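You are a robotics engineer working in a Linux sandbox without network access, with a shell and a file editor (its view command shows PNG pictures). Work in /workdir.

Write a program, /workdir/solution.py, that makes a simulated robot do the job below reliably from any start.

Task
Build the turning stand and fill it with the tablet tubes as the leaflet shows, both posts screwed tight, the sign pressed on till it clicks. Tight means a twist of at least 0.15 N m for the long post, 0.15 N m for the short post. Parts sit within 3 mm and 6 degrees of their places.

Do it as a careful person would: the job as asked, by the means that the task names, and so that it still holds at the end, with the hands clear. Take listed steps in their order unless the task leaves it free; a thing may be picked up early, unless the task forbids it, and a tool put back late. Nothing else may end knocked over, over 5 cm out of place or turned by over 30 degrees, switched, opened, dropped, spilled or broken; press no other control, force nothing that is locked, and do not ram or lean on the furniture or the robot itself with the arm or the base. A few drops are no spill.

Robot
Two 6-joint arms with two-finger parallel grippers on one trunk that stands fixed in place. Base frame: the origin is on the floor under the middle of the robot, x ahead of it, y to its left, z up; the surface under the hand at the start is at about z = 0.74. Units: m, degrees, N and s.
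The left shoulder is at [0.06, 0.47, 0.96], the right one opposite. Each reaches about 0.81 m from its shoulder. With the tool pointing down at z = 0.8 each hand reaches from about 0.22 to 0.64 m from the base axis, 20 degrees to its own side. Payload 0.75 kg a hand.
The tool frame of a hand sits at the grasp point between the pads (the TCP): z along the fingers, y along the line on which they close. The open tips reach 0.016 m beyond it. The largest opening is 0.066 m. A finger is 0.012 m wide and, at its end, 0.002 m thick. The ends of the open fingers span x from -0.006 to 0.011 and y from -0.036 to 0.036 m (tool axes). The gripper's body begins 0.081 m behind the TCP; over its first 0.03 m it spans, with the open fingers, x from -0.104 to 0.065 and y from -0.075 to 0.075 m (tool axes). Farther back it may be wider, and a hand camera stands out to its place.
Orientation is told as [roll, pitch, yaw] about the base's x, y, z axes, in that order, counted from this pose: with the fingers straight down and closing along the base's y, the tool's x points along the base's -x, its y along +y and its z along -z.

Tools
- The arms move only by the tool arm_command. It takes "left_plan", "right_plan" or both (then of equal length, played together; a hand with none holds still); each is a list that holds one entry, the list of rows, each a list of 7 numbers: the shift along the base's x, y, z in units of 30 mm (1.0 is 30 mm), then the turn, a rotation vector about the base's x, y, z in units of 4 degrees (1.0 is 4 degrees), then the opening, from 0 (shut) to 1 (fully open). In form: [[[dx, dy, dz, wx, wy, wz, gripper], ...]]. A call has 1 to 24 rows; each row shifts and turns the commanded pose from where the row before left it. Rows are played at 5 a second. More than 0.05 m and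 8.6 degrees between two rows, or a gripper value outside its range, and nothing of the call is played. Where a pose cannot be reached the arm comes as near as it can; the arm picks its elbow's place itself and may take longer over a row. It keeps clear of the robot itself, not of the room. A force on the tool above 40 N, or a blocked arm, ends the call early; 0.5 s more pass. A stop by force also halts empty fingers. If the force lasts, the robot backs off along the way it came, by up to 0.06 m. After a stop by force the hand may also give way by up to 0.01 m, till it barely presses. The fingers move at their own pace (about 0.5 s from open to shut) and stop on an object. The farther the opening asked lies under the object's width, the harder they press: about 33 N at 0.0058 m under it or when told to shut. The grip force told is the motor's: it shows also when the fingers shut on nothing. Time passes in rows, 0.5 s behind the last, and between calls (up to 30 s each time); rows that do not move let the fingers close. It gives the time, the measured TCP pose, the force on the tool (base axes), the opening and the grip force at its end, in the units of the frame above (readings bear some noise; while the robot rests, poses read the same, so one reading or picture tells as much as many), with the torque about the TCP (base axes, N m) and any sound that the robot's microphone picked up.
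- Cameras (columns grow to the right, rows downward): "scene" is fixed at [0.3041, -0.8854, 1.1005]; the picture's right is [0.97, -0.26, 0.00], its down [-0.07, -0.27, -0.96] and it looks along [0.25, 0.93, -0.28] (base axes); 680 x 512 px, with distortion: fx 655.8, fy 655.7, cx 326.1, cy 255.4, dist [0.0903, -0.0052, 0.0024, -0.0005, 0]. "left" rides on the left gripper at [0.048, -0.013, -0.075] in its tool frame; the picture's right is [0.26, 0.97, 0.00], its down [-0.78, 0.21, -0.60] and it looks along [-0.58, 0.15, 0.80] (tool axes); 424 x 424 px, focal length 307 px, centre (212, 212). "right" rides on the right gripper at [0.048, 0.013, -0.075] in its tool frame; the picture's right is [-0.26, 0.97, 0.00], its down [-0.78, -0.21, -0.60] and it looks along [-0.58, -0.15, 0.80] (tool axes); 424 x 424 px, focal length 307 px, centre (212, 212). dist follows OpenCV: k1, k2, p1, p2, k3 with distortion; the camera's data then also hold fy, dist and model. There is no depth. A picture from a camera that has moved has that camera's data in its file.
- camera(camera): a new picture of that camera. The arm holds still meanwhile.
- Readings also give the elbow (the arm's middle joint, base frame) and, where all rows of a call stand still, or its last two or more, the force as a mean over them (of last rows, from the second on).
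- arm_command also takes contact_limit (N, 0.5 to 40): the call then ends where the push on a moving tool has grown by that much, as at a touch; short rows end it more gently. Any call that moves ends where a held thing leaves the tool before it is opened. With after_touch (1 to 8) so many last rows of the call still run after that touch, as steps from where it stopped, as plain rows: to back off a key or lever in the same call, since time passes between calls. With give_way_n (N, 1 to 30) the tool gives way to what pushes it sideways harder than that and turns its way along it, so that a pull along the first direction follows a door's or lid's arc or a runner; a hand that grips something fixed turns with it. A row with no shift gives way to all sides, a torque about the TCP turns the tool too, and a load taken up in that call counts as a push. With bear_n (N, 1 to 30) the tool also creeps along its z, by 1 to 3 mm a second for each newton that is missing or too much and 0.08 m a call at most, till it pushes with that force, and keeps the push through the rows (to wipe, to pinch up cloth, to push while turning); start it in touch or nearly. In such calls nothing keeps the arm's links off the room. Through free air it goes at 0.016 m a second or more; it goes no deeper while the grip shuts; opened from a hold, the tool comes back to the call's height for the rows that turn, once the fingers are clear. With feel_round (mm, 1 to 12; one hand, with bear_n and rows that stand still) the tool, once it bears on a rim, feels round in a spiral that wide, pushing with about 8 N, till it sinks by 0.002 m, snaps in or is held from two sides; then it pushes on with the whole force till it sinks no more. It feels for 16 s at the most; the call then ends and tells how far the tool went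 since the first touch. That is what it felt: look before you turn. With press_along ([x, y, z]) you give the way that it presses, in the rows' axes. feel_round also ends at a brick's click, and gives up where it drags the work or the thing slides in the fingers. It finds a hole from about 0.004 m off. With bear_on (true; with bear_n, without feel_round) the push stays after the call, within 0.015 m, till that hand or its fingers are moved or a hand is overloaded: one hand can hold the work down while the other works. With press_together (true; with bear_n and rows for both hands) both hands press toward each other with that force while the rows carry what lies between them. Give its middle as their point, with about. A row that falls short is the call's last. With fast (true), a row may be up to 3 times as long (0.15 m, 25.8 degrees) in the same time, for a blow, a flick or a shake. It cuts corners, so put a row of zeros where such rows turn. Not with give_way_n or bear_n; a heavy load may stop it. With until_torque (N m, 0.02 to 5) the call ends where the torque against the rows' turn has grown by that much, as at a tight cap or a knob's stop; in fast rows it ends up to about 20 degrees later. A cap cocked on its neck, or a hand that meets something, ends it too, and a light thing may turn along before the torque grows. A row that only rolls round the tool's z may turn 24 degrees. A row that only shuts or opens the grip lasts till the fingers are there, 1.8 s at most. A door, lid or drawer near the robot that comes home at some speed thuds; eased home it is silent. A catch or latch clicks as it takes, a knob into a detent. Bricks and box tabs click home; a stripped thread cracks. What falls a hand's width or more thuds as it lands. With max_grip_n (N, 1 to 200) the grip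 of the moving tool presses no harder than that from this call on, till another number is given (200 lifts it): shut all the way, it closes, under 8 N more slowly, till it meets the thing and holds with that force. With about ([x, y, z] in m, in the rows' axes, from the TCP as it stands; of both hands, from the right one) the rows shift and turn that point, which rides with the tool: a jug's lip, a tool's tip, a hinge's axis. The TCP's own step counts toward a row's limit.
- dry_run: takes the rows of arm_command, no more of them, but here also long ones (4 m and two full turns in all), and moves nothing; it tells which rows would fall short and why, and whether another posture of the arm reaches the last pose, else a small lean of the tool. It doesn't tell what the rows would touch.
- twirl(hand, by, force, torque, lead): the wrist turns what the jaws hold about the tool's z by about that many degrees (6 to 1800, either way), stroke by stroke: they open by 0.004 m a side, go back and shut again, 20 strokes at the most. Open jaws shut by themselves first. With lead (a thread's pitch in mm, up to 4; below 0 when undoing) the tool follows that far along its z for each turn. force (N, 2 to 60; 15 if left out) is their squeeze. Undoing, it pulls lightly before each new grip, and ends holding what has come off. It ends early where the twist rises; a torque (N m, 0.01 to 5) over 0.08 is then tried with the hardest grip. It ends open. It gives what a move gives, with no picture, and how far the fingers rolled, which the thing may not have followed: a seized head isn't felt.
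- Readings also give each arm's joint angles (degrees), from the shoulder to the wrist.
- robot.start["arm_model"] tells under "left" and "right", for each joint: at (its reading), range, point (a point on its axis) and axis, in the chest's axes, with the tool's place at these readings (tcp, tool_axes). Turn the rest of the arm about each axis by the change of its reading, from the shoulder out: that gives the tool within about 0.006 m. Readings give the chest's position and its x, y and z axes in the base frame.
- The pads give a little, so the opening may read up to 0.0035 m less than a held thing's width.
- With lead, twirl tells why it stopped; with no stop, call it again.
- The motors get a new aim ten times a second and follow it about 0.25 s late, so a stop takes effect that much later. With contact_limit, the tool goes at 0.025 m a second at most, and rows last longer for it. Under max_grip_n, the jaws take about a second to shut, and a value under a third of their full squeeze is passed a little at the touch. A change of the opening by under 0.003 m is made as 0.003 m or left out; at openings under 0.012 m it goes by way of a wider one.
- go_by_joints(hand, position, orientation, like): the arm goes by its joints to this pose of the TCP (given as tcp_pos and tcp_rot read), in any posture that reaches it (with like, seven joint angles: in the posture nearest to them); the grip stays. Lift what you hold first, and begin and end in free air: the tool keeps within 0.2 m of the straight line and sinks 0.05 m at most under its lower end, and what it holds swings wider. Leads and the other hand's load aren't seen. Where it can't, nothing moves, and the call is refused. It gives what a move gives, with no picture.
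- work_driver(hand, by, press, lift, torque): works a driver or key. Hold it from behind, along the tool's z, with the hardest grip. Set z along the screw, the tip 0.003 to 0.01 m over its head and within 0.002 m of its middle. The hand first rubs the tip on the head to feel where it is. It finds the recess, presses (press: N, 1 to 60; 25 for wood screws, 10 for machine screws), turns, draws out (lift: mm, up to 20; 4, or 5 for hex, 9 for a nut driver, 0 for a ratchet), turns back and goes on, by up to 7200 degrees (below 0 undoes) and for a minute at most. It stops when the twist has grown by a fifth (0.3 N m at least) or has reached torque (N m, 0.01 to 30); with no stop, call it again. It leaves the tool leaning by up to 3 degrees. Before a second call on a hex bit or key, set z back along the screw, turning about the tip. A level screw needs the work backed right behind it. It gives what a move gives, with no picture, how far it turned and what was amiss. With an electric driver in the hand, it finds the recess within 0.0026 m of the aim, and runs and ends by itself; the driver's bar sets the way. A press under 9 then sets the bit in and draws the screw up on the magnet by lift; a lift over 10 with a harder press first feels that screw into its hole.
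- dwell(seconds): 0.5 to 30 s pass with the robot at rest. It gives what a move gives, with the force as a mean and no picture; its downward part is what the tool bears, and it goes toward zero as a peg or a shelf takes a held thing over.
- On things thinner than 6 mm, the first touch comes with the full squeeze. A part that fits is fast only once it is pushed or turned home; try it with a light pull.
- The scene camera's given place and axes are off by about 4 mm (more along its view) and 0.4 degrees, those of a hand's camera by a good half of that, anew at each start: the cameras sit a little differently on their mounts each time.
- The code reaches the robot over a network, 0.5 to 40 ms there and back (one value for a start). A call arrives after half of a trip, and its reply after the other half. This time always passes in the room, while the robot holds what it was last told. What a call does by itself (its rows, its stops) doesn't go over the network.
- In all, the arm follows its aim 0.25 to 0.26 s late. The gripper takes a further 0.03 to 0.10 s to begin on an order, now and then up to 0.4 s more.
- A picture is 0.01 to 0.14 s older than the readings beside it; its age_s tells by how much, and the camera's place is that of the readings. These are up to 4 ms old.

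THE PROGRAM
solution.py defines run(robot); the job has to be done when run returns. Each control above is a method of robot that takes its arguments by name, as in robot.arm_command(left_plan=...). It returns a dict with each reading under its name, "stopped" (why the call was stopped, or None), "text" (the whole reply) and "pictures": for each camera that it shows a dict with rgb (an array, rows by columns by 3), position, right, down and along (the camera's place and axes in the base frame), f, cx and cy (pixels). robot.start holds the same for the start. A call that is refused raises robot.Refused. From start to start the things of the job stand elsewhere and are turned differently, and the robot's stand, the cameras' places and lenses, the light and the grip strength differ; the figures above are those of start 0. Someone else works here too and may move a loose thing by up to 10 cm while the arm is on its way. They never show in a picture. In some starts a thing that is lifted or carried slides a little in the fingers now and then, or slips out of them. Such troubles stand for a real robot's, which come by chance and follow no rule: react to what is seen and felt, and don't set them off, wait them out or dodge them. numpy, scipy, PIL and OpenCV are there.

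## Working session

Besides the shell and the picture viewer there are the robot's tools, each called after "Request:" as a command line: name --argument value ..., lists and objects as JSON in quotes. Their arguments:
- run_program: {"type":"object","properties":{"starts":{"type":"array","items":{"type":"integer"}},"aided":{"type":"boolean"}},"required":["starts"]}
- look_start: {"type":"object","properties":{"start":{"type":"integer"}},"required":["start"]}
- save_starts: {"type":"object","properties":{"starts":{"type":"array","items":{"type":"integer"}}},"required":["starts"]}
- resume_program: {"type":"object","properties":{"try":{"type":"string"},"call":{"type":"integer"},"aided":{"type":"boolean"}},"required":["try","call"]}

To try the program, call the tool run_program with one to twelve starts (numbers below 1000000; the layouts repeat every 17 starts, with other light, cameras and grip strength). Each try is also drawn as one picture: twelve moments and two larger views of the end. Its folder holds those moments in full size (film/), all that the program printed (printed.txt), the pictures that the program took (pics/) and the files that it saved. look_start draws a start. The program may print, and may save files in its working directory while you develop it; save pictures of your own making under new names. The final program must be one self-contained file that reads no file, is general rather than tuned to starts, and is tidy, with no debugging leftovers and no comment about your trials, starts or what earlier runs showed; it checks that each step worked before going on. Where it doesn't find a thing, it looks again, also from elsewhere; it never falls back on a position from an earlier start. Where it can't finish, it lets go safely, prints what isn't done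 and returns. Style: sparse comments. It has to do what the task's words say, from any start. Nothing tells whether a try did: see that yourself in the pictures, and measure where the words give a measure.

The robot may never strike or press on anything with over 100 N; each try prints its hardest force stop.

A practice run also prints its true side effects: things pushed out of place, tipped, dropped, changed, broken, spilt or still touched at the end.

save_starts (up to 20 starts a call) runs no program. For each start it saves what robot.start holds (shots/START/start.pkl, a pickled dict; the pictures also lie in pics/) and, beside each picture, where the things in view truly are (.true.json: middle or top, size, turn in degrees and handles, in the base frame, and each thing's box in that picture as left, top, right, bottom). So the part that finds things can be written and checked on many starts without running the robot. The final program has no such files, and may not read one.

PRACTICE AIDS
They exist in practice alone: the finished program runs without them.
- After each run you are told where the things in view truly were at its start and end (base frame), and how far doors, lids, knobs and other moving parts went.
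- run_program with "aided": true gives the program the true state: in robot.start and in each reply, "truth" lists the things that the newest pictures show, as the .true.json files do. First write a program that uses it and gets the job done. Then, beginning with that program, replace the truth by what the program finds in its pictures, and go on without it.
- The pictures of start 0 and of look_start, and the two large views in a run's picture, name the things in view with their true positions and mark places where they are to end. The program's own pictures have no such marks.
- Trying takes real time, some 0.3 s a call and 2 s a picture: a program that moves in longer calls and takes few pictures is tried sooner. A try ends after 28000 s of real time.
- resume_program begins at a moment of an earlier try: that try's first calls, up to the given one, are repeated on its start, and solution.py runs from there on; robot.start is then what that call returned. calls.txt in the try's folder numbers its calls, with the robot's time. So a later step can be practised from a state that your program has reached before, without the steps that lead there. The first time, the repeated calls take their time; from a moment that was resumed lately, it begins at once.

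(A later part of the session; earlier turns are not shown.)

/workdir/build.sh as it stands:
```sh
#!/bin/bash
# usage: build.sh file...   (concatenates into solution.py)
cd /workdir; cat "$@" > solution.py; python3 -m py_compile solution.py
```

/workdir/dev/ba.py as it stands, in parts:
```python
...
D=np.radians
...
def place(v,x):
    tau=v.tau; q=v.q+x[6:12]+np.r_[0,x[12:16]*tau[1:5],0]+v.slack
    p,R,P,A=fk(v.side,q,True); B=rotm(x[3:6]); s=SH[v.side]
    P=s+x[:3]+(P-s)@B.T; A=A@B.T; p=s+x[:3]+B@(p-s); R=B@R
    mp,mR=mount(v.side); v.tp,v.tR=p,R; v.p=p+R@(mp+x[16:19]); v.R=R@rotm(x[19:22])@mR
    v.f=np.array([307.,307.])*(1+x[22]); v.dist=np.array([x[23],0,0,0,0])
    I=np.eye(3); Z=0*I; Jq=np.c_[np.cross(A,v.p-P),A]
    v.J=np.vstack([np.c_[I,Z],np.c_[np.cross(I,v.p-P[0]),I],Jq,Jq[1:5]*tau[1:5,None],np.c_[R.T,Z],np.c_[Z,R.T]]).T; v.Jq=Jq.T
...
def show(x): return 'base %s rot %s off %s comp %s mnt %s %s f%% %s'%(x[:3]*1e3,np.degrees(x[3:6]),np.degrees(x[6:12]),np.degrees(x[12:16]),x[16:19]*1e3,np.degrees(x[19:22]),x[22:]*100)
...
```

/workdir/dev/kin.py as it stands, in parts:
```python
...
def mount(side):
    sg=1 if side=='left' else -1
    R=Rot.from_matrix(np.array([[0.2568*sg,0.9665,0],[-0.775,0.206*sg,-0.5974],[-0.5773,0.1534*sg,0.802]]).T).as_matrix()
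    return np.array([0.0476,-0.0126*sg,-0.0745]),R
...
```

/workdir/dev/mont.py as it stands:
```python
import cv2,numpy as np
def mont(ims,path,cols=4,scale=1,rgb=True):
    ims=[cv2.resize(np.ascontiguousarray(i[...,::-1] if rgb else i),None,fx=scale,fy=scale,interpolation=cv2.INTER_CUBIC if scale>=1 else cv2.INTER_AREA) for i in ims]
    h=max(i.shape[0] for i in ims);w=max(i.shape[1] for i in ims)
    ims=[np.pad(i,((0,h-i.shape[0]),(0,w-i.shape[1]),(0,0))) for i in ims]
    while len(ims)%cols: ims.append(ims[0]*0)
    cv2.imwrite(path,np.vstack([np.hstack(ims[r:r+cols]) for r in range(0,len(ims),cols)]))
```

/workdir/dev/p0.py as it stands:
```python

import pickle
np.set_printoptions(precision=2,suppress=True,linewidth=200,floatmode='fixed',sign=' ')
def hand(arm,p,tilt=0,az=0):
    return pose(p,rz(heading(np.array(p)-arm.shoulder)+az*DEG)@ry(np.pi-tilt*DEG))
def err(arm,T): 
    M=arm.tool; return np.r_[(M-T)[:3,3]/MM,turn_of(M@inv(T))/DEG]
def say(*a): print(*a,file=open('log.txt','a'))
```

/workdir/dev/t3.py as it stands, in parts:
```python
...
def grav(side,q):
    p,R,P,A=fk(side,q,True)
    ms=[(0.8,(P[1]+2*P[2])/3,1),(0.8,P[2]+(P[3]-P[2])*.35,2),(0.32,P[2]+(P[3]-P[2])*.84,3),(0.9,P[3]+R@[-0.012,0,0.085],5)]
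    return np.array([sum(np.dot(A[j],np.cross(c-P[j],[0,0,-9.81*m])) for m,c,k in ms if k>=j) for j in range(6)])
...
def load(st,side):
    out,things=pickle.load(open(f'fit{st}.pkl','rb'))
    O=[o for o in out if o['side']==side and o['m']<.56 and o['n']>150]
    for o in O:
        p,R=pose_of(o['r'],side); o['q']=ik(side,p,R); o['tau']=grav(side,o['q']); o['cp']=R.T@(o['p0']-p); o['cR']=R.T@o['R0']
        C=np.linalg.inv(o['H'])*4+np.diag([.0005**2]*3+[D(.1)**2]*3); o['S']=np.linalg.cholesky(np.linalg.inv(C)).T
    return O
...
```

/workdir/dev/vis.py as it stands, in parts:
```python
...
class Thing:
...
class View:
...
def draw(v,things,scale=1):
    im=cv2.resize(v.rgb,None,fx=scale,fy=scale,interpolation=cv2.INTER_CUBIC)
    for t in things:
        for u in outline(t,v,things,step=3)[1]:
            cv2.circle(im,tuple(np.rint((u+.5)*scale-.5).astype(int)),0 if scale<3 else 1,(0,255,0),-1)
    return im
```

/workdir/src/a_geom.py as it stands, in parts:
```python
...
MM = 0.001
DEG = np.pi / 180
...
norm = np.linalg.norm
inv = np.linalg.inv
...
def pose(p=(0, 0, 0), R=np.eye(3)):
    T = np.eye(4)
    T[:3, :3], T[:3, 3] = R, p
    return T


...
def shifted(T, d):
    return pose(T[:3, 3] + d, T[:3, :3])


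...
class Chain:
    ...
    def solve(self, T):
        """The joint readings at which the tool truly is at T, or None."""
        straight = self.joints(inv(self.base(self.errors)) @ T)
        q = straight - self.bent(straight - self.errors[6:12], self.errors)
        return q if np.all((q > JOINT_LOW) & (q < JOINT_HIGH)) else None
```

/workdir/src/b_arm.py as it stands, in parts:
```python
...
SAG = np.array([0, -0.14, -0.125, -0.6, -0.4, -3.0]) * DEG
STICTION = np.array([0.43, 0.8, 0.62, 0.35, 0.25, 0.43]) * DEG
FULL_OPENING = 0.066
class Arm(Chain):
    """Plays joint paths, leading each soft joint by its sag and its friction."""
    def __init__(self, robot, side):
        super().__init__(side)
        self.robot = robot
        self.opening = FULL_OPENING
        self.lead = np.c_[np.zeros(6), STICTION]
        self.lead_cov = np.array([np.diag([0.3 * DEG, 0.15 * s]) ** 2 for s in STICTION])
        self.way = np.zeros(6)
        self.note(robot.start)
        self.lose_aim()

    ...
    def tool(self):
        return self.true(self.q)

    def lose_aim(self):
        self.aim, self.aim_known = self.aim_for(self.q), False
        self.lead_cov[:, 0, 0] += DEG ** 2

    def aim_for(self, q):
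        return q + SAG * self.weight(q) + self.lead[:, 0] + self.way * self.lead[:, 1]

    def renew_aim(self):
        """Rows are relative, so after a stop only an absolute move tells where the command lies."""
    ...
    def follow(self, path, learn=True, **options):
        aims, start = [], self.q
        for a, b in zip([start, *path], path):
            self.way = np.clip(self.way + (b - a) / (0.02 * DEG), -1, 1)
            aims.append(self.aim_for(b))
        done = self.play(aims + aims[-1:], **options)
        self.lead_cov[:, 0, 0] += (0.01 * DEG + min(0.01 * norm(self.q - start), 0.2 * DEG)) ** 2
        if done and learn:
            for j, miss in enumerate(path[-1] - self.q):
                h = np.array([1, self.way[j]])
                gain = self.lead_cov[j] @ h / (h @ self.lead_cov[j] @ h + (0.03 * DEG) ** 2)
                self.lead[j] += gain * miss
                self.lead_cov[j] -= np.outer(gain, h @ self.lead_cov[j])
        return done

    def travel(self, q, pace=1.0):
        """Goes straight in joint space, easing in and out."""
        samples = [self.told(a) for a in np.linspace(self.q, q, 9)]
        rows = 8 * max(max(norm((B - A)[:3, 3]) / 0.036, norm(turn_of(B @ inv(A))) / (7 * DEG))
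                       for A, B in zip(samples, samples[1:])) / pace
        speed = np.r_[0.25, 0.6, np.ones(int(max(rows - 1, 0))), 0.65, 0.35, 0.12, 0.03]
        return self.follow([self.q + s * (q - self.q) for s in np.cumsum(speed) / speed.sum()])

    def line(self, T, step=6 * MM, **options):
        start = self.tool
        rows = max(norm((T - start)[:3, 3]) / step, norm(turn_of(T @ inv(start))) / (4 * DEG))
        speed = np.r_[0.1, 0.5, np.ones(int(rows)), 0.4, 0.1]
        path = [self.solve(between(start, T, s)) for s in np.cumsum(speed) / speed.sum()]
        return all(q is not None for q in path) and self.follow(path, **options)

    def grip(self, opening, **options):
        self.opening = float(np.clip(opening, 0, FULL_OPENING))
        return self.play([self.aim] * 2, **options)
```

```bash
cd /workdir && f=runs/008_start9/log.txt; grep ^A $f; grep ^B $f; grep -v '^[AB]' $f
```

```text
A [ 0.29  0.46  0.12  0.13 -0.25  0.58] [-1.78 -2.09  4.28] [-0.30 -0.24  0.33] [-9.10  5.60 -2.40]
A [ 0.16  0.57 -0.37  0.42  0.22  0.23] [-2.24 -1.82  2.65] [-0.59 -0.14  0.13] [-9.60  4.90 -2.60]
A [ 0.06  0.96 -0.84  0.43  0.41  0.23] [-3.04 -0.31  3.27] [-0.65 -0.21  0.23] [-8.60  6.00 -1.20]
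A [ 0.35  0.93 -0.76  0.24  0.35  0.55] [-3.75 -1.81  3.48] [-0.49 -0.33  0.23] [-10.00   5.70  -1.00]
A [ 0.31  0.75 -0.61  0.23  0.29  0.52] [-3.24 -1.82  2.81] [-0.43 -0.25  0.23] [-9.80  5.60 -2.30]
A [ 0.18  0.95 -0.71  0.33  0.39  0.28] [-2.96 -1.20  3.90] [-0.63 -0.35  0.13] [-9.00  6.10 -2.30]
B [-0.23 -0.97  0.85 -0.07 -0.32 -0.17] [ 3.46  0.01 -3.32] [ 0.32  0.32  0.05] [ 9.40 -6.70 -0.60]
B [-0.16 -0.72  0.41 -0.17  0.26 -0.18] [ 3.38 -0.21 -3.54] [ 0.16 -0.06 -0.05] [ 8.90 -6.60 -0.50]
B [-0.13 -0.64  0.53 -0.17 -0.13 -0.05] [ 2.55  0.11 -2.37] [ 0.28  0.10  0.05] [10.30 -6.90  0.70]
B [-0.31 -0.72  0.43 -0.07 -0.16 -0.25] [ 2.77  1.30 -3.49] [ 0.32  0.32  0.05] [10.70 -7.10  0.00]
B [-0.22 -0.70  0.34 -0.17  0.01 -0.13] [ 2.68  0.90 -3.78] [ 0.34  0.18  0.05] [10.10 -7.00  1.00]
B [-0.17 -0.72  0.55 -0.07 -0.17 -0.21] [ 2.46  0.11 -2.87] [ 0.26  0.24 -0.05] [10.60 -7.10  0.60]
creep.05 [-0.21 -0.73  0.52 -0.12 -0.18 -0.25] [ 2.64  0.63 -3.12] [ 0.33  0.25 -0.06] [10.90 -7.10  0.40]
creep.05 [-0.25 -0.76  0.56 -0.17 -0.24 -0.29] [ 2.92  1.05 -3.16] [ 0.40  0.26 -0.07] [ 9.40 -7.10  1.20]
creep.05 [-0.20 -0.76  0.53 -0.11 -0.17 -0.26] [ 2.70  0.47 -3.30] [ 0.33  0.25 -0.08] [10.00 -7.10 -1.30]
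creep.05 [-0.24 -0.72  0.40  0.05 -0.03 -0.25] [ 2.49  0.38 -3.65] [ 0.18  0.30  0.00] [10.50 -7.60  0.10]
creep.05 [-0.29 -0.73  0.37 -0.00 -0.04 -0.30] [ 2.68  0.90 -3.91] [ 0.25  0.32 -0.01] [10.90 -6.80  0.40]
creep.05 [-0.22 -0.75  0.39 -0.05 -0.09 -0.32] [ 2.36  0.62 -3.95] [ 0.32  0.33 -0.12] [10.00 -6.40  0.30]
creep.05 [-0.26 -0.76  0.37 -0.10 -0.12 -0.37] [ 2.55  1.14 -4.10] [ 0.39  0.34 -0.13] [ 7.10 -4.10 -1.30]
creep.05 [-0.30 -0.79  0.41 -0.15 -0.17 -0.41] [ 2.83  1.56 -4.15] [ 0.46  0.35 -0.14] [ 5.00 -4.40 -2.20]
creep.05 [-0.35 -0.84  0.47 -0.20 -0.24 -0.46] [ 3.21  1.98 -4.19] [ 0.53  0.35 -0.14] [ 5.80 -3.90 -1.90]
creep.05 [-0.38 -0.74  0.51  0.06 -0.23 -0.56] [ 2.98  1.31 -3.23] [ 0.24  0.39 -0.17] [ 9.90 -5.00 -0.10]
creep.05 [-0.30 -0.77  0.56  0.01 -0.30 -0.57] [ 2.66  0.93 -3.17] [ 0.31  0.40 -0.28] [ 9.60 -5.80  0.00]
creep.05 [-0.34 -0.80  0.60 -0.04 -0.36 -0.61] [ 2.94  1.35 -3.22] [ 0.38  0.40 -0.28] [ 9.50 -6.20 -0.40]
creep.05 [-0.29 -0.87  0.67 -0.09 -0.40 -0.56] [ 2.93  1.06 -3.45] [ 0.45  0.41 -0.29] [10.50 -6.10  1.20]
creep.05 [-0.32 -0.78  0.52  0.06 -0.19 -0.24] [ 2.82  0.77 -3.50] [ 0.23  0.39  0.09] [ 9.60 -6.90  0.90]
creep.05 [-0.37 -0.81  0.53  0.01 -0.23 -0.29] [ 3.11  1.29 -3.65] [ 0.30  0.40  0.08] [ 9.60 -6.80  0.20]
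creep.05 [-0.31 -0.73  0.41 -0.04 -0.23 -0.14] [ 2.50  1.40 -3.72] [ 0.37  0.42  0.17] [ 7.70 -4.40 -0.50]
creep.05 [-0.33 -0.77  0.46 -0.09 -0.29 -0.25] [ 2.68  1.61 -3.76] [ 0.44  0.42  0.06] [ 7.10 -5.50 -1.80]
creep.05 [-0.36 -0.83  0.54  0.07 -0.06 -0.24] [ 3.47  0.72 -3.76] [ 0.17  0.31  0.14] [ 9.00 -7.60  0.80]
creep.05 [-0.40 -0.77  0.46  0.02 -0.09 -0.27] [ 3.36  1.34 -3.73] [ 0.24  0.32  0.13] [11.20 -6.90  0.20]
creep.05 [-0.44 -0.79  0.52 -0.03 -0.18 -0.31] [ 3.65  1.76 -3.58] [ 0.31  0.33  0.12] [ 9.30 -6.10 -0.50]
creep.05 [-0.28 -0.78  0.45 -0.08 -0.18 -0.35] [ 2.74  1.06 -3.84] [ 0.38  0.34 -0.09] [ 4.60 -3.50 -1.60]
creep.05 [-0.32 -0.84  0.53 -0.13 -0.25 -0.39] [ 3.13  1.37 -3.87] [ 0.45  0.35 -0.10] [ 4.50 -2.10 -2.10]
creep.05 [-0.37 -0.88  0.63  0.02 -0.15 -0.39] [ 3.71  0.78 -3.69] [ 0.24  0.31 -0.02] [ 8.40 -6.20 -0.50]
creep.05 [-0.34 -0.90  0.58 -0.03 -0.03 -0.46] [ 3.81  0.58 -4.13] [ 0.25  0.24 -0.13] [ 9.40 -6.40 -0.40]
creep.3 [-0.16 -0.93  0.65 -0.13 -0.16 -0.44] [ 3.06 -0.17 -4.01] [ 0.39  0.25 -0.30] [ 9.40 -6.60  0.20]
creep.3 [-0.34 -0.92  0.49 -0.14 -0.00 -0.30] [ 3.85  1.05 -4.71] [ 0.38  0.24  0.02] [ 9.70 -7.80  0.70]
creep.3 [-0.40 -0.80  0.40 -0.14 -0.02 -0.43] [ 3.72  1.66 -4.22] [ 0.39  0.22 -0.06] [ 9.40 -6.90  1.00]
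creep.3 [-0.23 -0.68  0.29 -0.15  0.08 -0.45] [ 2.81  0.74 -3.82] [ 0.33  0.12 -0.25] [ 8.30 -6.90  1.00]
creep.3 [-0.04 -0.65  0.24 -0.40  0.14  0.11] [ 2.33  0.19 -3.92] [ 0.48 -0.02  0.08] [ 9.60 -6.90  0.60]
creep.3 [-0.14 -0.74  0.30 -0.09 -0.01 -0.06] [ 2.06  0.13 -4.22] [ 0.35  0.29  0.07] [ 5.90 -4.60 -0.10]
creep.3 [-0.08 -0.70  0.17 -0.32  0.30 -0.14] [ 2.62  0.03 -4.61] [ 0.40 -0.04 -0.11] [ 9.10 -7.60  0.40]
creep.3 [-0.28 -0.61  0.13 -0.12  0.17 -0.40] [ 2.78  1.14 -4.04] [ 0.30  0.12 -0.12] [ 9.70 -6.90  0.40]
creep.3 [-0.31 -0.55  0.06  0.06  0.14 -0.28] [ 2.25  1.11 -3.96] [ 0.19  0.27  0.06] [ 9.20 -6.50  1.20]
creep.3 [-0.22 -0.62  0.13 -0.28  0.15 -0.29] [ 2.75  1.16 -4.16] [ 0.44  0.04 -0.11] [ 8.00 -6.40 -0.40]
creep.3 [-0.29 -0.59  0.21 -0.10  0.08 -0.52] [ 2.84  0.99 -3.46] [ 0.28  0.10 -0.24] [ 9.90 -6.40  0.80]
creep.3 [-0.35 -0.71  0.35 -0.03 -0.06 -0.30] [ 3.16  1.09 -3.67] [ 0.31  0.26  0.05] [ 7.70 -5.70 -0.90]
creep.3 [-0.24 -0.71  0.45  0.13 -0.10 -0.35] [ 2.48 -0.22 -3.07] [ 0.15  0.30 -0.08] [ 8.90 -7.60  0.40]
creep.3 [-0.27 -0.51  0.16 -0.22  0.20 -0.51] [ 3.14  1.03 -3.11] [ 0.29 -0.11 -0.26] [ 8.50 -8.00  1.60]
ramp.5 [ 0.24  0.06 -0.43 -0.08 -0.02  0.07] [-2.63  0.13 -1.94] [ 0.31  0.25 -0.19] [-1.90  2.10 -3.60]
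ramp.5 [ 0.03  0.57 -0.89  0.36  0.39  0.08] [-3.05  0.77 -0.26] [-0.30  0.19  0.15] [-5.30  2.30 -3.00]
ramp.5 [ 0.04  1.11 -0.94  0.36  0.43  0.26] [-3.27  0.89  3.73] [-0.66 -0.20  0.32] [-7.60  4.70 -1.30]
ramp.5 [ 0.27  1.01 -0.82  0.08  0.34  0.66] [-3.70 -0.01  3.55] [-0.42 -0.29  0.41] [-8.40  4.00 -1.60]
ramp.5 [ 0.30  1.14 -0.81  0.15  0.23  0.34] [-4.30 -0.15  4.64] [-0.48 -0.31  0.07] [-7.50  6.60 -2.90]
ramp.5 [ 0.11  1.49 -1.13  0.19  0.25  0.19] [-4.55  1.74  5.66] [-0.53 -0.34  0.12] [-7.80  5.30 -2.40]
ramp.5 [ 0.27  1.49 -1.20  0.20  0.48  0.49] [-4.94  0.35  5.46] [-0.66 -0.45  0.26] [-6.30  4.70 -1.50]
ramp.5 [ 0.12  1.36 -1.05  0.23  0.44  0.47] [-3.78  0.81  5.26] [-0.66 -0.43  0.40] [-8.40  5.80 -2.40]
ramp.5 [ 0.16  1.52 -1.01  0.25  0.22  0.24] [-4.51  0.83  6.70] [-0.65 -0.42  0.13] [-7.50  3.90 -1.30]
ramp.5 [ 0.17  1.50 -0.89  0.15 -0.09  0.39] [-4.78  1.29  7.14] [-0.44 -0.32  0.25] [-7.70  5.60 -1.70]
ramp.5 [ 0.28  1.40 -0.46  0.25 -0.41  0.19] [-4.82 -0.21  8.63] [-0.52 -0.28 -0.04] [-6.50  4.40 -0.70]
ramp.5 [ 0.14  1.33 -0.56  0.33 -0.33  0.24] [-4.45  0.41  7.56] [-0.53 -0.17  0.16] [-8.20  4.30 -1.90]
ramp.5 [ 0.28  1.26 -0.28  0.31 -0.52  0.47] [-4.58 -0.81  8.52] [-0.53 -0.20  0.25] [-8.50  5.70 -2.70]
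ramp.5 [ 0.34  1.06 -0.03  0.27 -0.53  0.22] [-3.83 -1.79  8.29] [-0.51 -0.26 -0.06] [-9.90  5.50 -2.50]
hold [ 0.31  1.00  0.07  0.27 -0.57  0.19] [-3.43 -1.79  8.30] [-0.51 -0.26 -0.06] [-5.90  2.70 -0.40]
hold [ 0.30  1.04  0.02  0.28 -0.45  0.17] [-3.23 -1.79  8.31] [-0.57 -0.34 -0.06] [-6.20  3.60 -0.50]
hold [ 0.29  1.02  0.04  0.28 -0.46  0.17] [-3.13 -1.79  8.31] [-0.57 -0.34 -0.06] [-5.40  3.20  0.20]
hold [ 0.28  0.99  0.09  0.28 -0.47  0.15] [-2.93 -1.79  8.32] [-0.57 -0.35 -0.06] [-5.40  2.30  0.40]
hold [ 0.26  0.95  0.15  0.28 -0.50  0.24] [-2.73 -1.79  8.33] [-0.57 -0.34  0.04] [-4.80  2.30  0.20]
hold [ 0.25  0.93  0.22  0.28 -0.55  0.22] [-2.53 -1.79  8.54] [-0.57 -0.35  0.04] [-4.30  2.90  0.20]
```

```bash
cd /workdir && python3 - <<'EOF'
s=open('src/b_arm.py').read()
s=s.replace("STICTION = np.array([0.43, 0.8, 0.62, 0.35, 0.25, 0.43]) * DEG","STICTION = np.array([0.22, 0.68, 0.48, 0.16, 0.15, 0.28]) * DEG\nLEAST_MOVE = np.array([0.07, 0.07, 0.08, 0.1, 0.1, 0.6]) * DEG")
s=s.replace("""        aims, start = [], self.q
        for a, b in zip([start, *path], path):
            self.way = np.clip(self.way + (b - a) / (0.02 * DEG), -1, 1)
            aims.append(self.aim_for(b))
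""","""        aims, start, at, self.way = [], self.q, self.q, np.zeros(6)
        for q in path:
            moves = (abs(q - at) > LEAST_MOVE) | (self.way * (q - at) > 0)
            at, self.way = np.where(moves, q, at), np.where(moves, np.sign(q - at), self.way)
            aims.append(self.aim_for(at))
""")
s=s.replace("""            for j, miss in enumerate(path[-1] - self.q):
                h = np.array([1, self.way[j]])
                gain = self.lead_cov[j] @ h / (h @ self.lead_cov[j] @ h + (0.03 * DEG) ** 2)
                self.lead[j] += gain * miss
""","""            for j in np.flatnonzero(self.way):
                h = np.array([1, self.way[j]])
                gain = self.lead_cov[j] @ h / (h @ self.lead_cov[j] @ h + (0.16 * DEG) ** 2)
                self.lead[j] += gain * (at[j] - self.q[j])
""")
s=s.replace("(0.01 * DEG + min(0.01 * norm(self.q - start), 0.2 * DEG))","(0.03 * DEG + min(0.003 * norm(self.q - start), 0.1 * DEG))").replace("np.diag([0.3 * DEG, 0.15 * s])","np.diag([0.2 * DEG, 0.2 * s])").replace("self.lead_cov[:, 0, 0] += DEG ** 2","self.lead_cov[:, 0, 0] += (0.3 * DEG) ** 2")
open('src/b_arm.py','w').write(s)
EOF
cat >> dev/p0.py <<'EOF'
def find(robot,name,cam='scene'):
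    T=robot.camera(camera=cam)['truth']; T=T['things'] if isinstance(T,dict) else T
    for t in T:
        if any(n in t['name'] for n in name.split('|')): say('   truth',t['name'],t['centre'],t['foot_top_z'],'yaw',t['yaw'],'tilt',t['tilt'])
    t=[t for t in T if name.split('|')[0] in t['name']]
    return np.array([*t[0]['centre'][:2],t[0]['foot_top_z'][0]]) if t else None
def settle(a,T,tol=.5):
    for i in range(8):
        e=err(a,T)
        if norm(e[:2])<tol and abs(e[2])<1.5: break
        a.follow([a.solve(T)])
    say('  settle',i,err(a,T))
def pick(a,p,h,**k):
    T=hand(a,p+[0,0,h]); a.travel(a.solve(pose([*p[:2],max(a.tool[2,3],p[2]+h+.08)],T[:3,:3]))); a.travel(a.solve(shifted(T,[0,0,.06]))); a.line(T,.012); settle(a,T,.8); a.grip(0,**k); say('grip',a.width,a.reply[a.side+'_gripper_force'],err(a,T))
    rel=inv(a.tool)@pose(p); rel[1,3]=0
    return rel
def rep(a,tag): say(tag,'%.1f'%a.reply['t'],a.tool[:3,3]/MM,a.force,a.reply[a.side+'_torque'],a.width,a.reply['stopped'],{k:v for k,v in a.reply.items() if not k.startswith(('left_','right_','chest')) and k not in('text','truth','pictures','t','stopped')})
def setup(robot,st=9):
    X=pickle.load(open('/workdir/dev/X1.pkl','rb'))[st]; A=[]
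    for s in X: a=Arm(robot,s); a.errors=X[s][:22]; A.append(a); a.opening=0 if robot.start[s+'_gripper_force']>5 else a.width
    return A
def put(a,h,p,top,depth):
    T=hand(a,p+[0,0,h+top+.003]); z=min(T[2,3]+.03,1.09); a.line(shifted(a.tool,[0,0,.03]),.012); a.travel(a.solve(pose([*a.tool[:2,3],max(z,.95)],a.tool[:3,:3]))); a.travel(a.solve(pose([*p[:2],max(z,.95)],T[:3,:3]))); a.line(T,.012); settle(a,T,.4); rep(a,'over')
    for d in depth:
        a.line(shifted(T,[0,0,-d]),.006,learn=False); say('  down',d,err(a,shifted(T,[0,0,-d])),a.force)
def leave(a):
    a.grip(min(a.width+.02,.066)); a.line(shifted(a.tool,[0,0,.07]),.012); a.opening=.066
EOF
cat > dev/p1.py <<'EOF'
def run(robot):
    a,b=setup(robot); a.renew_aim()
    f=find(robot,'foot'); pick(a,f,.036); rep(a,'held')
    T=a.tool; a.line(shifted(T,[0,0,.02]),.004); rep(a,'lift'); find(robot,'foot')
    T=shifted(T,[-.06,.008,0]); a.line(shifted(T,[0,0,.02]),.008); rep(a,'moved'); find(robot,'foot')
    a.line(T,.004); rep(a,'down'); leave(a); f=find(robot,'foot')
    pick(a,find(robot,'bearing'),.018); put(a,.018,f,.077,[.008,.02,.04,.066]); robot.camera(camera='left'); leave(a); f=find(robot,'foot|bearing')
    pick(a,find(robot,'orange turn'),.038); put(a,.038,f,.077,[.008,.02,.04,.056]); robot.camera(camera='left'); leave(a); f=find(robot,'foot|bearing|orange turn')
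    pick(a,find(robot,'long'),.078); put(a,.078,f,.077,[.004,.008]); robot.camera(camera='left'); find(robot,'foot|long')
EOF
./build.sh src/a_geom.py src/b_arm.py dev/p0.py dev/p1.py
```

```text
(no output)
```

Request:
run_program --starts '[9]' --aided true

```text
start 9: the program crashed; ended at 1 s after 3 calls; force stops 0; side effects: none; picture: runs/009_start9/film.png
truly, at the start (base frame, m): stand foot middle [0.397, 0.141, 0.778], turned -165.0 degrees; brass bearing middle [0.409, 0.501, 0.745], turned -1.0 degrees; orange turntable middle [0.452, 0.311, 0.759], turned -88.0 degrees; orange tablet tube middle [0.316, -0.001, 0.782], turned -157.0 degrees; orange tablet tube middle [0.494, -0.027, 0.782], turned -23.0 degrees; orange tablet tube middle [0.352, -0.188, 0.782], turned -11.0 degrees; orange tablet tube middle [0.412, -0.138, 0.782], turned 122.0 degrees; orange tablet tube middle [0.619, -0.056, 0.782], turned -104.0 degrees; blue turntable middle [0.593, 0.112, 0.759], turned 143.0 degrees; blue tablet tube middle [0.491, -0.291, 0.782], turned 173.0 degrees; blue tablet tube middle [0.422, -0.025, 0.782], turned -134.0 degrees; blue tablet tube middle [0.462, -0.207, 0.782], turned -170.0 degrees; blue tablet tube middle [0.481, -0.14, 0.782], turned -3.0 degrees; blue tablet tube middle [0.323, -0.137, 0.782], turned -172.0 degrees; long post middle [0.466, 0.456, 0.809], turned -119.0 degrees; short post middle [0.322, 0.336, 0.784], turned -16.0 degrees
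truly, at the end (base frame, m): stand foot middle [0.397, 0.141, 0.778], turned -165.0 degrees; brass bearing middle [0.409, 0.501, 0.745], turned -1.0 degrees; orange turntable middle [0.452, 0.311, 0.759], turned -88.0 degrees; orange tablet tube middle [0.316, -0.001, 0.782], turned -157.0 degrees; orange tablet tube middle [0.494, -0.027, 0.782], turned -23.0 degrees; orange tablet tube middle [0.352, -0.188, 0.782], turned -11.0 degrees; orange tablet tube middle [0.412, -0.138, 0.782], turned 122.0 degrees; orange tablet tube middle [0.619, -0.056, 0.782], turned -104.0 degrees; blue turntable middle [0.593, 0.112, 0.759], turned 143.0 degrees; blue tablet tube middle [0.491, -0.291, 0.782], turned 173.0 degrees; blue tablet tube middle [0.422, -0.025, 0.782], turned -134.0 degrees; blue tablet tube middle [0.462, -0.207, 0.782], turned -170.0 degrees; blue tablet tube middle [0.481, -0.14, 0.782], turned -3.0 degrees; blue tablet tube middle [0.323, -0.137, 0.782], turned -172.0 degrees; long post middle [0.466, 0.456, 0.809], turned -119.0 degrees; short post middle [0.322, 0.336, 0.784], turned -16.0 degrees
Traceback (most recent call last):
  File "solution.py", line 288, in run
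    f=find(robot,'foot'); pick(a,f,.036); rep(a,'held')
                          ~~~~^^^^^^^^^^
  File "solution.py", line 272, in pick
    T=hand(a,p+[0,0,h]); a.travel(a.solve(pose([*p[:2],max(a.tool[2,3],p[2]+h+.08)],T[:3,:3]))); a.travel(a.solve(shifted(T,[0,0,.06]))); a.line(T,.012); settle(a,T,.8); a.grip(0,**k); say('grip',a.width,a.reply[a.side+'_gripper_force'],err(a,T))
                         ~~~~~~~~^^^^^^^^^^^^^^^^^^^^^^^^^^^^^^^^^^^^^^^^^^^^^^^^^^^^^^^^^^^^^^
  File "solution.py", line 239, in travel
    return self.follow([self.q + s * (q - self.q) for s in np.cumsum(speed) / speed.sum()])
           ~~~~~~~~~~~^^^^^^^^^^^^^^^^^^^^^^^^^^^^^^^^^^^^^^^^^^^^^^^^^^^^^^^^^^^^^^^^^^^^^
  File "solution.py", line 223, in follow
    done = self.play(aims + aims[-1:], **options)
  File "solution.py", line 211, in play
    if self.note(self.robot.arm_command(**{self.side + "_plan": [rows[i:i + 24]]}, **options))["stopped"]:
                 ~~~~~~~~~~~~~~~~~~~~~~^^^^^^^^^^^^^^^^^^^^^^^^^^^^^^^^^^^^^^^^^^^^^^^^^^^^^^
Refused: 1.0015151515151515 is not a number from 0 to 1
```

```bash
cd /workdir && cat runs/009_start9/log.txt; tail -3 runs/009_start9/calls.txt
```

```text
   truth stand foot [0.397, 0.141, 0.778] [0.74, 0.817] yaw -165.0 tilt 0
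1 0.8 s go_by_joints
2 0.8 s camera
```

```bash
cd /workdir && sed -i "s/>5 else a.width/>5 else min(a.width,.066)/" dev/p0.py && ./build.sh src/a_geom.py src/b_arm.py dev/p0.py dev/p1.py
```

```text
(no output)
```

Request:
run_program --starts '[9]' --aided true

```text
start 9: the program ran to its end; ended at 146 s after 104 calls; force stops 3, the hardest at 54 N; side effects: none; picture: runs/010_start9/film.png
truly, at the start (base frame, m): stand foot middle [0.397, 0.141, 0.778], turned -165.0 degrees; brass bearing middle [0.409, 0.501, 0.745], turned -1.0 degrees; orange turntable middle [0.452, 0.311, 0.759], turned -88.0 degrees; orange tablet tube middle [0.316, -0.001, 0.782], turned -157.0 degrees; orange tablet tube middle [0.494, -0.027, 0.782], turned -23.0 degrees; orange tablet tube middle [0.352, -0.188, 0.782], turned -11.0 degrees; orange tablet tube middle [0.412, -0.138, 0.782], turned 122.0 degrees; orange tablet tube middle [0.619, -0.056, 0.782], turned -104.0 degrees; blue turntable middle [0.593, 0.112, 0.759], turned 143.0 degrees; blue tablet tube middle [0.491, -0.291, 0.782], turned 173.0 degrees; blue tablet tube middle [0.422, -0.025, 0.782], turned -134.0 degrees; blue tablet tube middle [0.462, -0.207, 0.782], turned -170.0 degrees; blue tablet tube middle [0.481, -0.14, 0.782], turned -3.0 degrees; blue tablet tube middle [0.323, -0.137, 0.782], turned -172.0 degrees; long post middle [0.466, 0.456, 0.809], turned -119.0 degrees; short post middle [0.322, 0.336, 0.784], turned -16.0 degrees
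truly, at the end (base frame, m): stand foot middle [0.333, 0.156, 0.778], turned -165.0 degrees; brass bearing middle [0.376, 0.547, 0.745], turned -1.0 degrees; orange turntable middle [0.333, 0.156, 0.777], turned -115.0 degrees; orange tablet tube middle [0.316, -0.001, 0.782], turned -157.0 degrees; orange tablet tube middle [0.494, -0.027, 0.782], turned -23.0 degrees; orange tablet tube middle [0.352, -0.188, 0.782], turned -11.0 degrees; orange tablet tube middle [0.412, -0.138, 0.782], turned 122.0 degrees; orange tablet tube middle [0.619, -0.056, 0.782], turned -104.0 degrees; blue turntable middle [0.593, 0.112, 0.759], turned 143.0 degrees; blue tablet tube middle [0.491, -0.291, 0.782], turned 173.0 degrees; blue tablet tube middle [0.422, -0.025, 0.782], turned -134.0 degrees; blue tablet tube middle [0.462, -0.207, 0.782], turned -170.0 degrees; blue tablet tube middle [0.481, -0.14, 0.782], turned -3.0 degrees; blue tablet tube middle [0.323, -0.137, 0.782], turned -172.0 degrees; long post middle [0.49, 0.519, 0.753], turned 157.0 degrees; short post middle [0.322, 0.336, 0.784], turned -16.0 degrees
```

```bash
cd /workdir && cat runs/010_start9/log.txt; tail -3 runs/010_start9/calls.txt; ls runs/010_start9/pics
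```

```text
   truth stand foot [0.397, 0.141, 0.778] [0.74, 0.817] yaw -165.0 tilt 0
  settle 7 [-0.58 -0.17  2.70  0.05  0.13  0.10]
grip 0.0115 28.0 [ 1.60 -1.49  2.98 -0.40 -0.42  0.36]
held 17.4 [ 398.60  139.51  778.98] [-4.50  5.80 15.40] [0.17, 0.28, -0.19] 0.0115 None {"left joints allow a turn about the tool's z of": [180.0, -170.0]}
lift 19.9 [ 394.18  143.70  780.23] [  3.60  -3.20 -19.10] [-0.26, -0.18, 0.05] 0.0115 None {"left joints allow a turn about the tool's z of": [180.0, -170.0]}
   truth stand foot [0.392, 0.145, 0.779] [0.74, 0.817] yaw -165.0 tilt 0
moved 22.9 [ 335.01  154.21  782.00] [ 13.00 -13.80 -27.90] [-0.07, -0.05, -0.05] 0.0115 None {"left joints allow a turn about the tool's z of": [180.0, -160.0]}
   truth stand foot [0.333, 0.156, 0.779] [0.74, 0.818] yaw -165.0 tilt 0
down 24.9 [ 335.89  153.29  779.50] [-12.40  16.20  16.20] [0.08, 0.14, 0.09] 0.0115 None {"left joints allow a turn about the tool's z of": [180.0, -160.0]}
   truth stand foot [0.333, 0.156, 0.778] [0.74, 0.817] yaw -165.0 tilt 0
   truth brass bearing [0.409, 0.501, 0.745] [0.74, 0.75] yaw -1.0 tilt 0
  settle 1 [-0.69 -0.31  1.39  0.19  0.48 -0.41]
grip 0.0 21.1 [  1.82 -20.04   1.02  -0.63  -0.01  -1.67]
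  settle 7 [ 1.03 -0.96  0.75 -0.05 -0.14 -0.13]
over 58.0 [ 334.03  155.04  838.75] [-2.40  3.20  6.70] [-0.08, -0.07, 0.05] 0.0 None {"left joints allow a turn about the tool's z of": [180.0, -170.0]}
  down 0.008 [ 1.29 -0.99  8.42 -0.19 -0.28 -0.14] [-2.20  1.80 23.40]
  down 0.02 [ 1.29 -0.64 20.95 -0.55 -0.48 -0.08] [-2.70  3.90  0.50]
  down 0.04 [ 2.65 -1.80 41.01 -1.19 -1.25 -0.14] [-3.70  2.80  1.30]
  down 0.066 [ 3.94 -3.10 67.09 -1.69 -1.73 -0.18] [-3.60  3.10  1.80]
   truth stand foot [0.333, 0.156, 0.778] [0.74, 0.817] yaw -165.0 tilt 0
   truth brass bearing [0.376, 0.547, 0.745] [0.74, 0.75] yaw -1.0 tilt 0
   truth orange turntable [0.452, 0.311, 0.759] [0.74, 0.777] yaw -88.0 tilt 0
  settle 7 [ 2.81 -1.32  4.06 -0.45 -0.70  0.19]
grip 0.0249 27.9 [ 0.03 -1.30  0.54 -0.00 -0.20 -0.29]
  settle 7 [-0.96  0.90 -3.71  0.36  0.51  0.56]
over 103.0 [ 332.04  156.90  854.29] [ 0.30 -1.10  1.50] [0.11, 0.01, 0.05] 0.0249 None {"left joints allow a turn about the tool's z of": [180.0, -170.0], 'stops so far': '3, the hardest at 54 N'}
  down 0.008 [ 0.50  1.23 -2.58  0.34  0.14  0.28] [ 0.80 -1.80  2.30]
  down 0.02 [-1.35  1.02 -2.26  0.64  0.41  0.10] [ 0.90 -0.20  2.70]
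  down 0.04 [-1.65  1.61 -3.07  0.24  0.24  0.38] [ 1.00 -1.90  2.20]
  down 0.056 [-1.64  1.50 -2.07  0.46  0.47  0.28] [-3.80  2.70  2.10]
   truth stand foot [0.333, 0.156, 0.778] [0.74, 0.817] yaw -165.0 tilt 0
   truth brass bearing [0.376, 0.547, 0.745] [0.74, 0.75] yaw -1.0 tilt 0
   truth orange turntable [0.333, 0.156, 0.777] [0.758, 0.795] yaw -115.0 tilt 0
   truth long post [0.466, 0.456, 0.809] [0.74, 0.879] yaw -119.0 tilt 0
  settle 2 [-0.16 -0.08 -0.22 -0.23 -0.03  0.50]
grip 0.0 22.2 [ 1.30  0.50  1.32  0.00 -0.51  0.30]
  settle 7 [-0.26  1.92 -2.81  0.42  0.12 -0.63]
over 142.4 [ 332.74  157.92  895.19] [-4.30  6.10 -0.30] [-0.04, 0.05, 0.03] 0.0 None {"left joints allow a turn about the tool's z of": [170.0, -170.0], 'stops so far': '3, the hardest at 54 N'}
  down 0.004 [-0.00 -0.42 -1.52  0.06  0.20 -0.58] [-1.80  1.30  2.10]
  down 0.008 [-0.90  1.56 -2.77  0.52  0.39 -0.10] [-2.20  1.50  1.30]
   truth stand foot [0.333, 0.156, 0.778] [0.74, 0.817] yaw -165.0 tilt 0
   truth long post [0.49, 0.519, 0.753] [0.737, 0.768] yaw 157.0 tilt 90
102 145.4 s arm_command
103 145.5 s camera
104 145.5 s camera
000_left.json
000_left.png
000_right.json
000_right.png
000_scene.json
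000_scene.png
002_scene.json
002_scene.png
019_scene.json
019_scene.png
021_scene.json
021_scene.png
026_scene.json
026_scene.png
027_scene.json
027_scene.png
055_left.json
055_left.png
058_scene.json
058_scene.png
059_scene.json
059_scene.png
095_left.json
095_left.png
098_scene.json
098_scene.png
099_scene.json
099_scene.png
124_left.json
124_left.png
125_scene.json
125_scene.png
```

View /workdir/runs/010_start9/film.png

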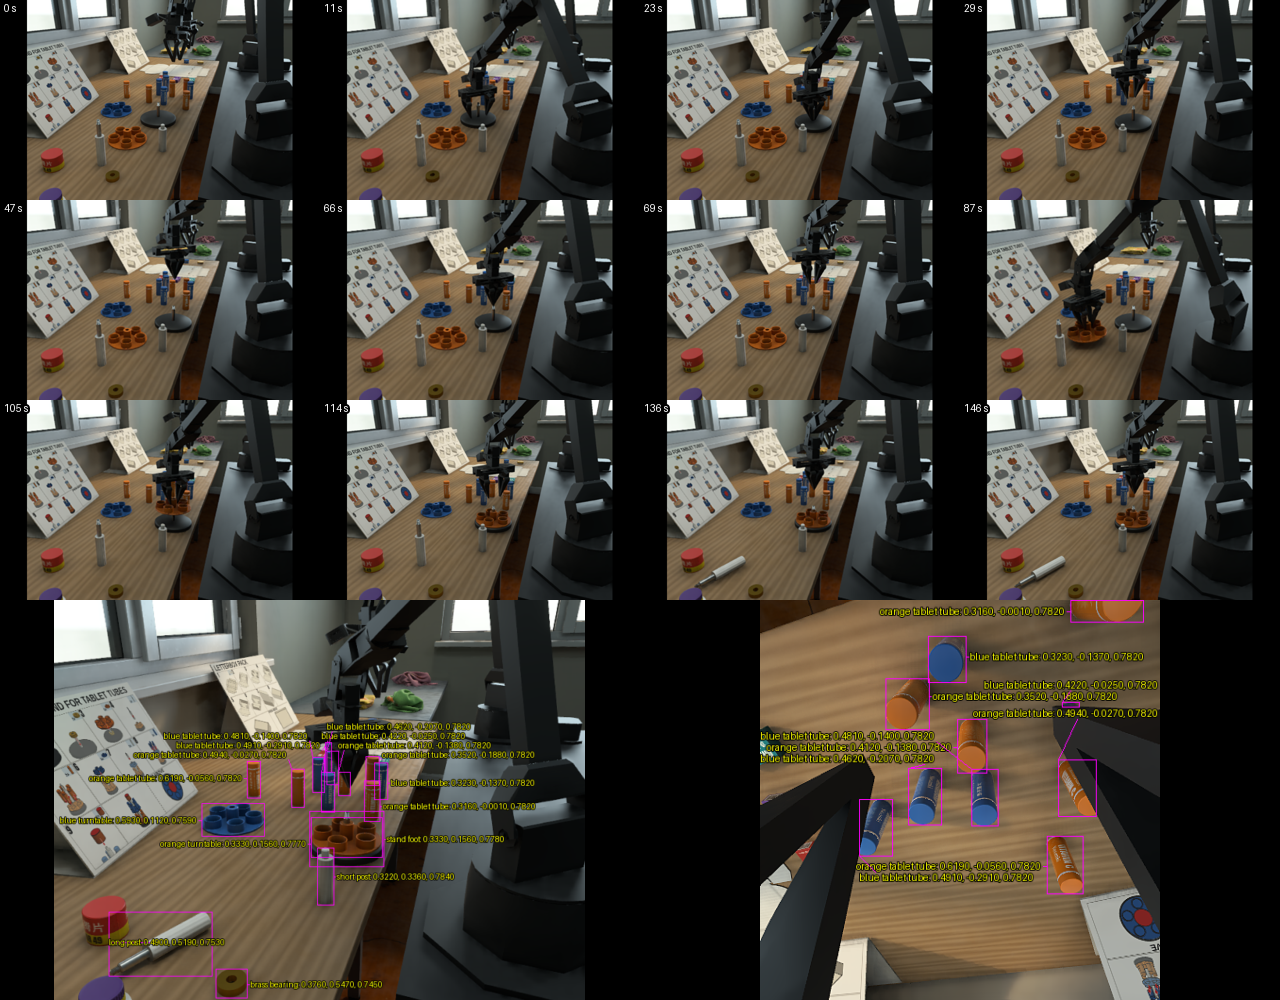

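```bash
cd /workdir/dev && python3 - <<'EOF'
from t6 import *
X=pickle.load(open('X1.pkl','rb'))
for st in X:
    for s in X[st]: print(st,s,show(X[st][s]))
import json
a=cv2.imread('../runs/004_start9/pics/000_left.png').astype(float); b=cv2.imread('../runs/010_start9/pics/000_left.png').astype(float); print(abs(a-b).mean())
mont([cv2.imread(f'../runs/010_start9/pics/{n}_left.png') for n in ('000','055','095','124')],'../v/a.png',2,1.5,False)
EOF
sed -n 20,40p ../runs/010_start9/calls.txt; ls ../runs/010_start9/film
```

```text
0 left base [-1.78  6.51  4.93] rot [-0.72 -0.38  0.11] off [ 0.25  0.14  0.58 -1.93 -1.61 -1.50] comp [0.02 0.05 0.24 0.26] mnt [-0.85 -0.10  4.42] [-0.14  0.29 -0.01] f% [-0.75 -0.20]
0 right base [-6.28  1.08  5.75] rot [ 0.39 -0.71  0.12] off [ 0.28  0.63 -0.13 -1.61 -1.34  0.92] comp [0.05 0.03 0.66 0.13] mnt [ 3.67  3.09 -2.01] [-0.17  0.05 -0.02] f% [0.12 0.35]
3 left base [-1.65  0.94 -1.49] rot [-0.07 -0.08 -0.15] off [-0.34 -0.30 -0.30  1.39 -0.10  0.58] comp [0.03 0.02 0.17 0.11] mnt [-0.40  0.07  1.32] [-0.05  0.05  0.01] f% [-0.36 -0.04]
3 right base [ 2.21 -0.69  2.80] rot [ 0.57 -0.56 -0.22] off [-0.50  0.73 -0.34  1.51  1.46 -1.76] comp [ 0.03 -0.00  0.62  0.14] mnt [ 2.98  0.91 -1.19] [ 0.00  0.34 -0.02] f% [-0.20  0.49]
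9 left base [ 8.79 -3.56  5.36] rot [-0.32 -0.21 -0.32] off [-0.72 -0.01  0.23  4.25  2.70  3.44] comp [0.05 0.03 0.62 0.51] mnt [-1.65 -0.72  2.27] [0.11 0.09 0.05] f% [0.21 0.38]
9 right base [ 7.36 -5.13  3.68] rot [ 0.45 -0.11 -0.15] off [-0.34  0.21 -0.09  1.88  2.07  0.30] comp [0.03 0.02 0.21 0.20] mnt [-1.38  0.26 -1.61] [-0.13  0.28 -0.01] f% [0.04 0.43]
0.0
20 26.0 s arm_command
21 28.6 s arm_command
22 28.6 s camera
23 28.6 s camera
24 32.5 s arm_command
25 34.5 s arm_command
26 36.8 s arm_command
27 37.8 s arm_command
28 39.1 s arm_command
29 41.0 s arm_command
30 43.6 s arm_command
31 47.3 s arm_command
32 50.5 s arm_command
33 51.4 s arm_command
34 52.3 s arm_command
35 53.3 s arm_command
36 54.3 s arm_command
37 55.2 s arm_command
38 56.2 s arm_command
39 57.1 s arm_command
40 58.0 s arm_command
00_0s.png
01_11s.png
02_23s.png
03_29s.png
04_47s.png
05_66s.png
06_69s.png
07_87s.png
08_105s.png
09_114s.png
10_136s.png
11_146s.png
```

View /workdir/v/a.png

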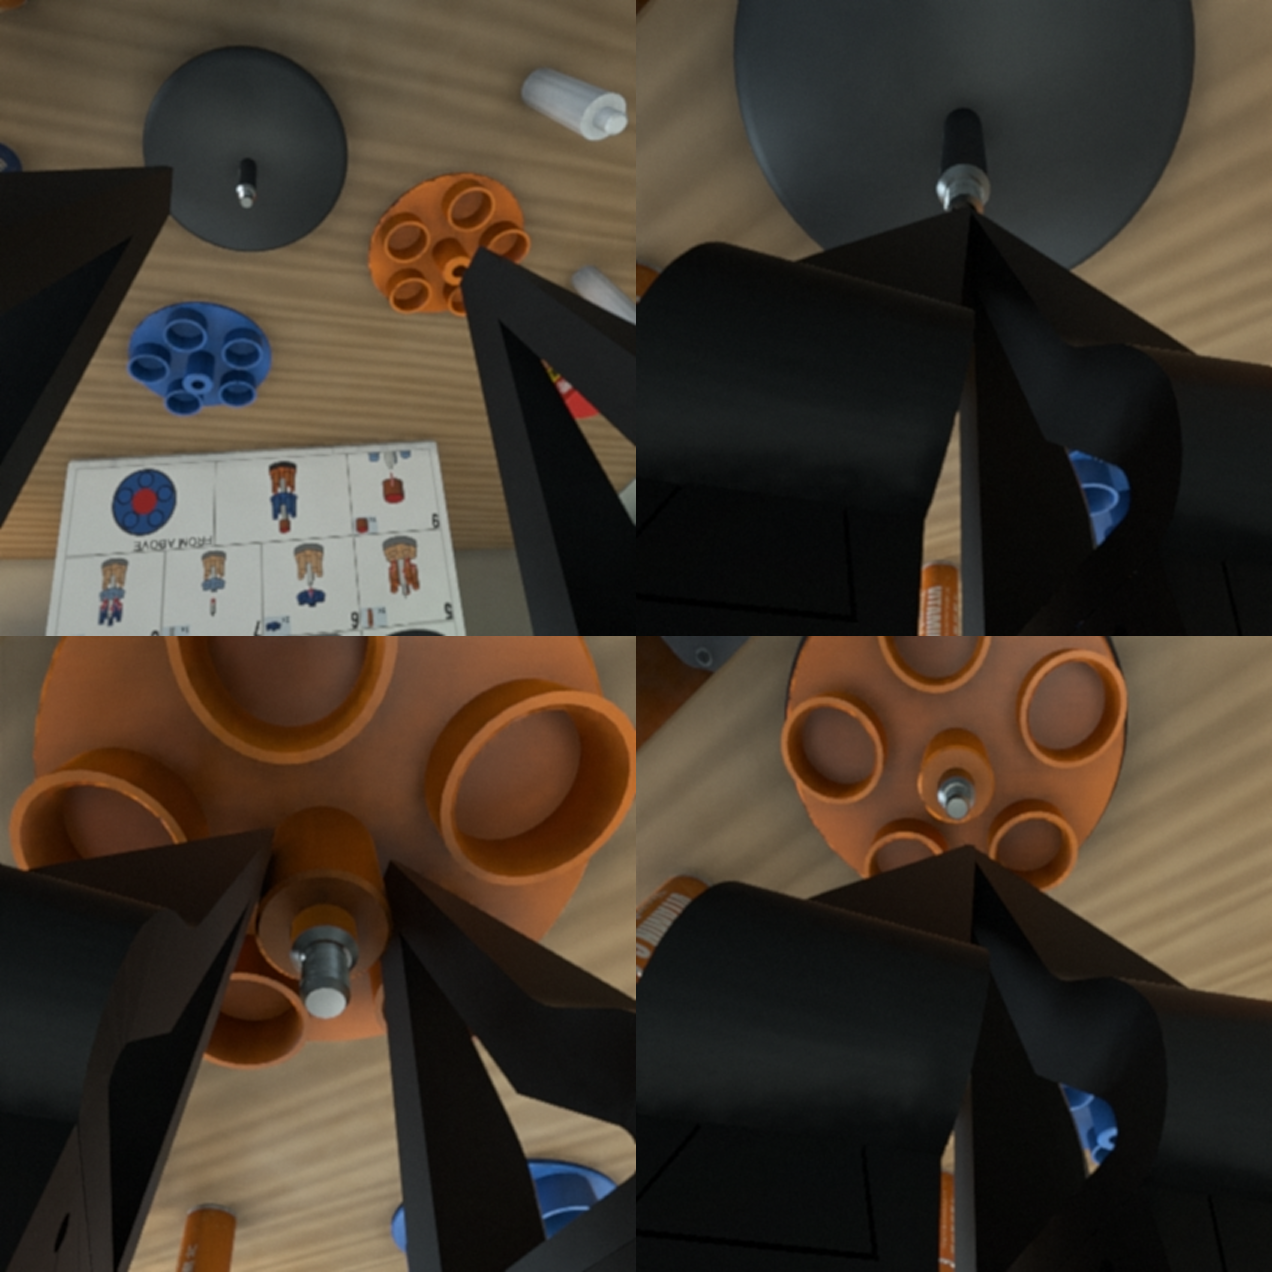

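```bash
cd /workdir/dev && python3 - <<'EOF'
from t6 import *
import json
X=pickle.load(open('X1.pkl','rb'))[9]['left']
ims=[]
for n in ('055','124'):
    pic=json.load(open(f'../runs/010_start9/pics/{n}_left.json')); pic['rgb']=cv2.imread(f'../runs/010_start9/pics/{n}_left.png')[...,::-1].copy()
    v=View(pic); mp,mR=mount('left'); R=v.R@mR.T; p=v.p-R@mp
    v.side='left'; v.q=ik('left',p,R); v.tau=grav('left',v.q); v.slack=0; place(v,X); print(p,v.tp)
    th=[Thing('foot',[.333,.156,.74])]+([Thing('turntable',[.333,.156,.758],Rz(D(-115+54)))] if n=='124' else [])
    ims.append(draw(v,th,3)[:560])
mont(ims,'../v/a.png',1,1)
EOF
```

```text
[0.33 0.15 0.84] [0.34 0.15 0.84]
[0.33 0.15 0.88] [0.33 0.16 0.89]
```

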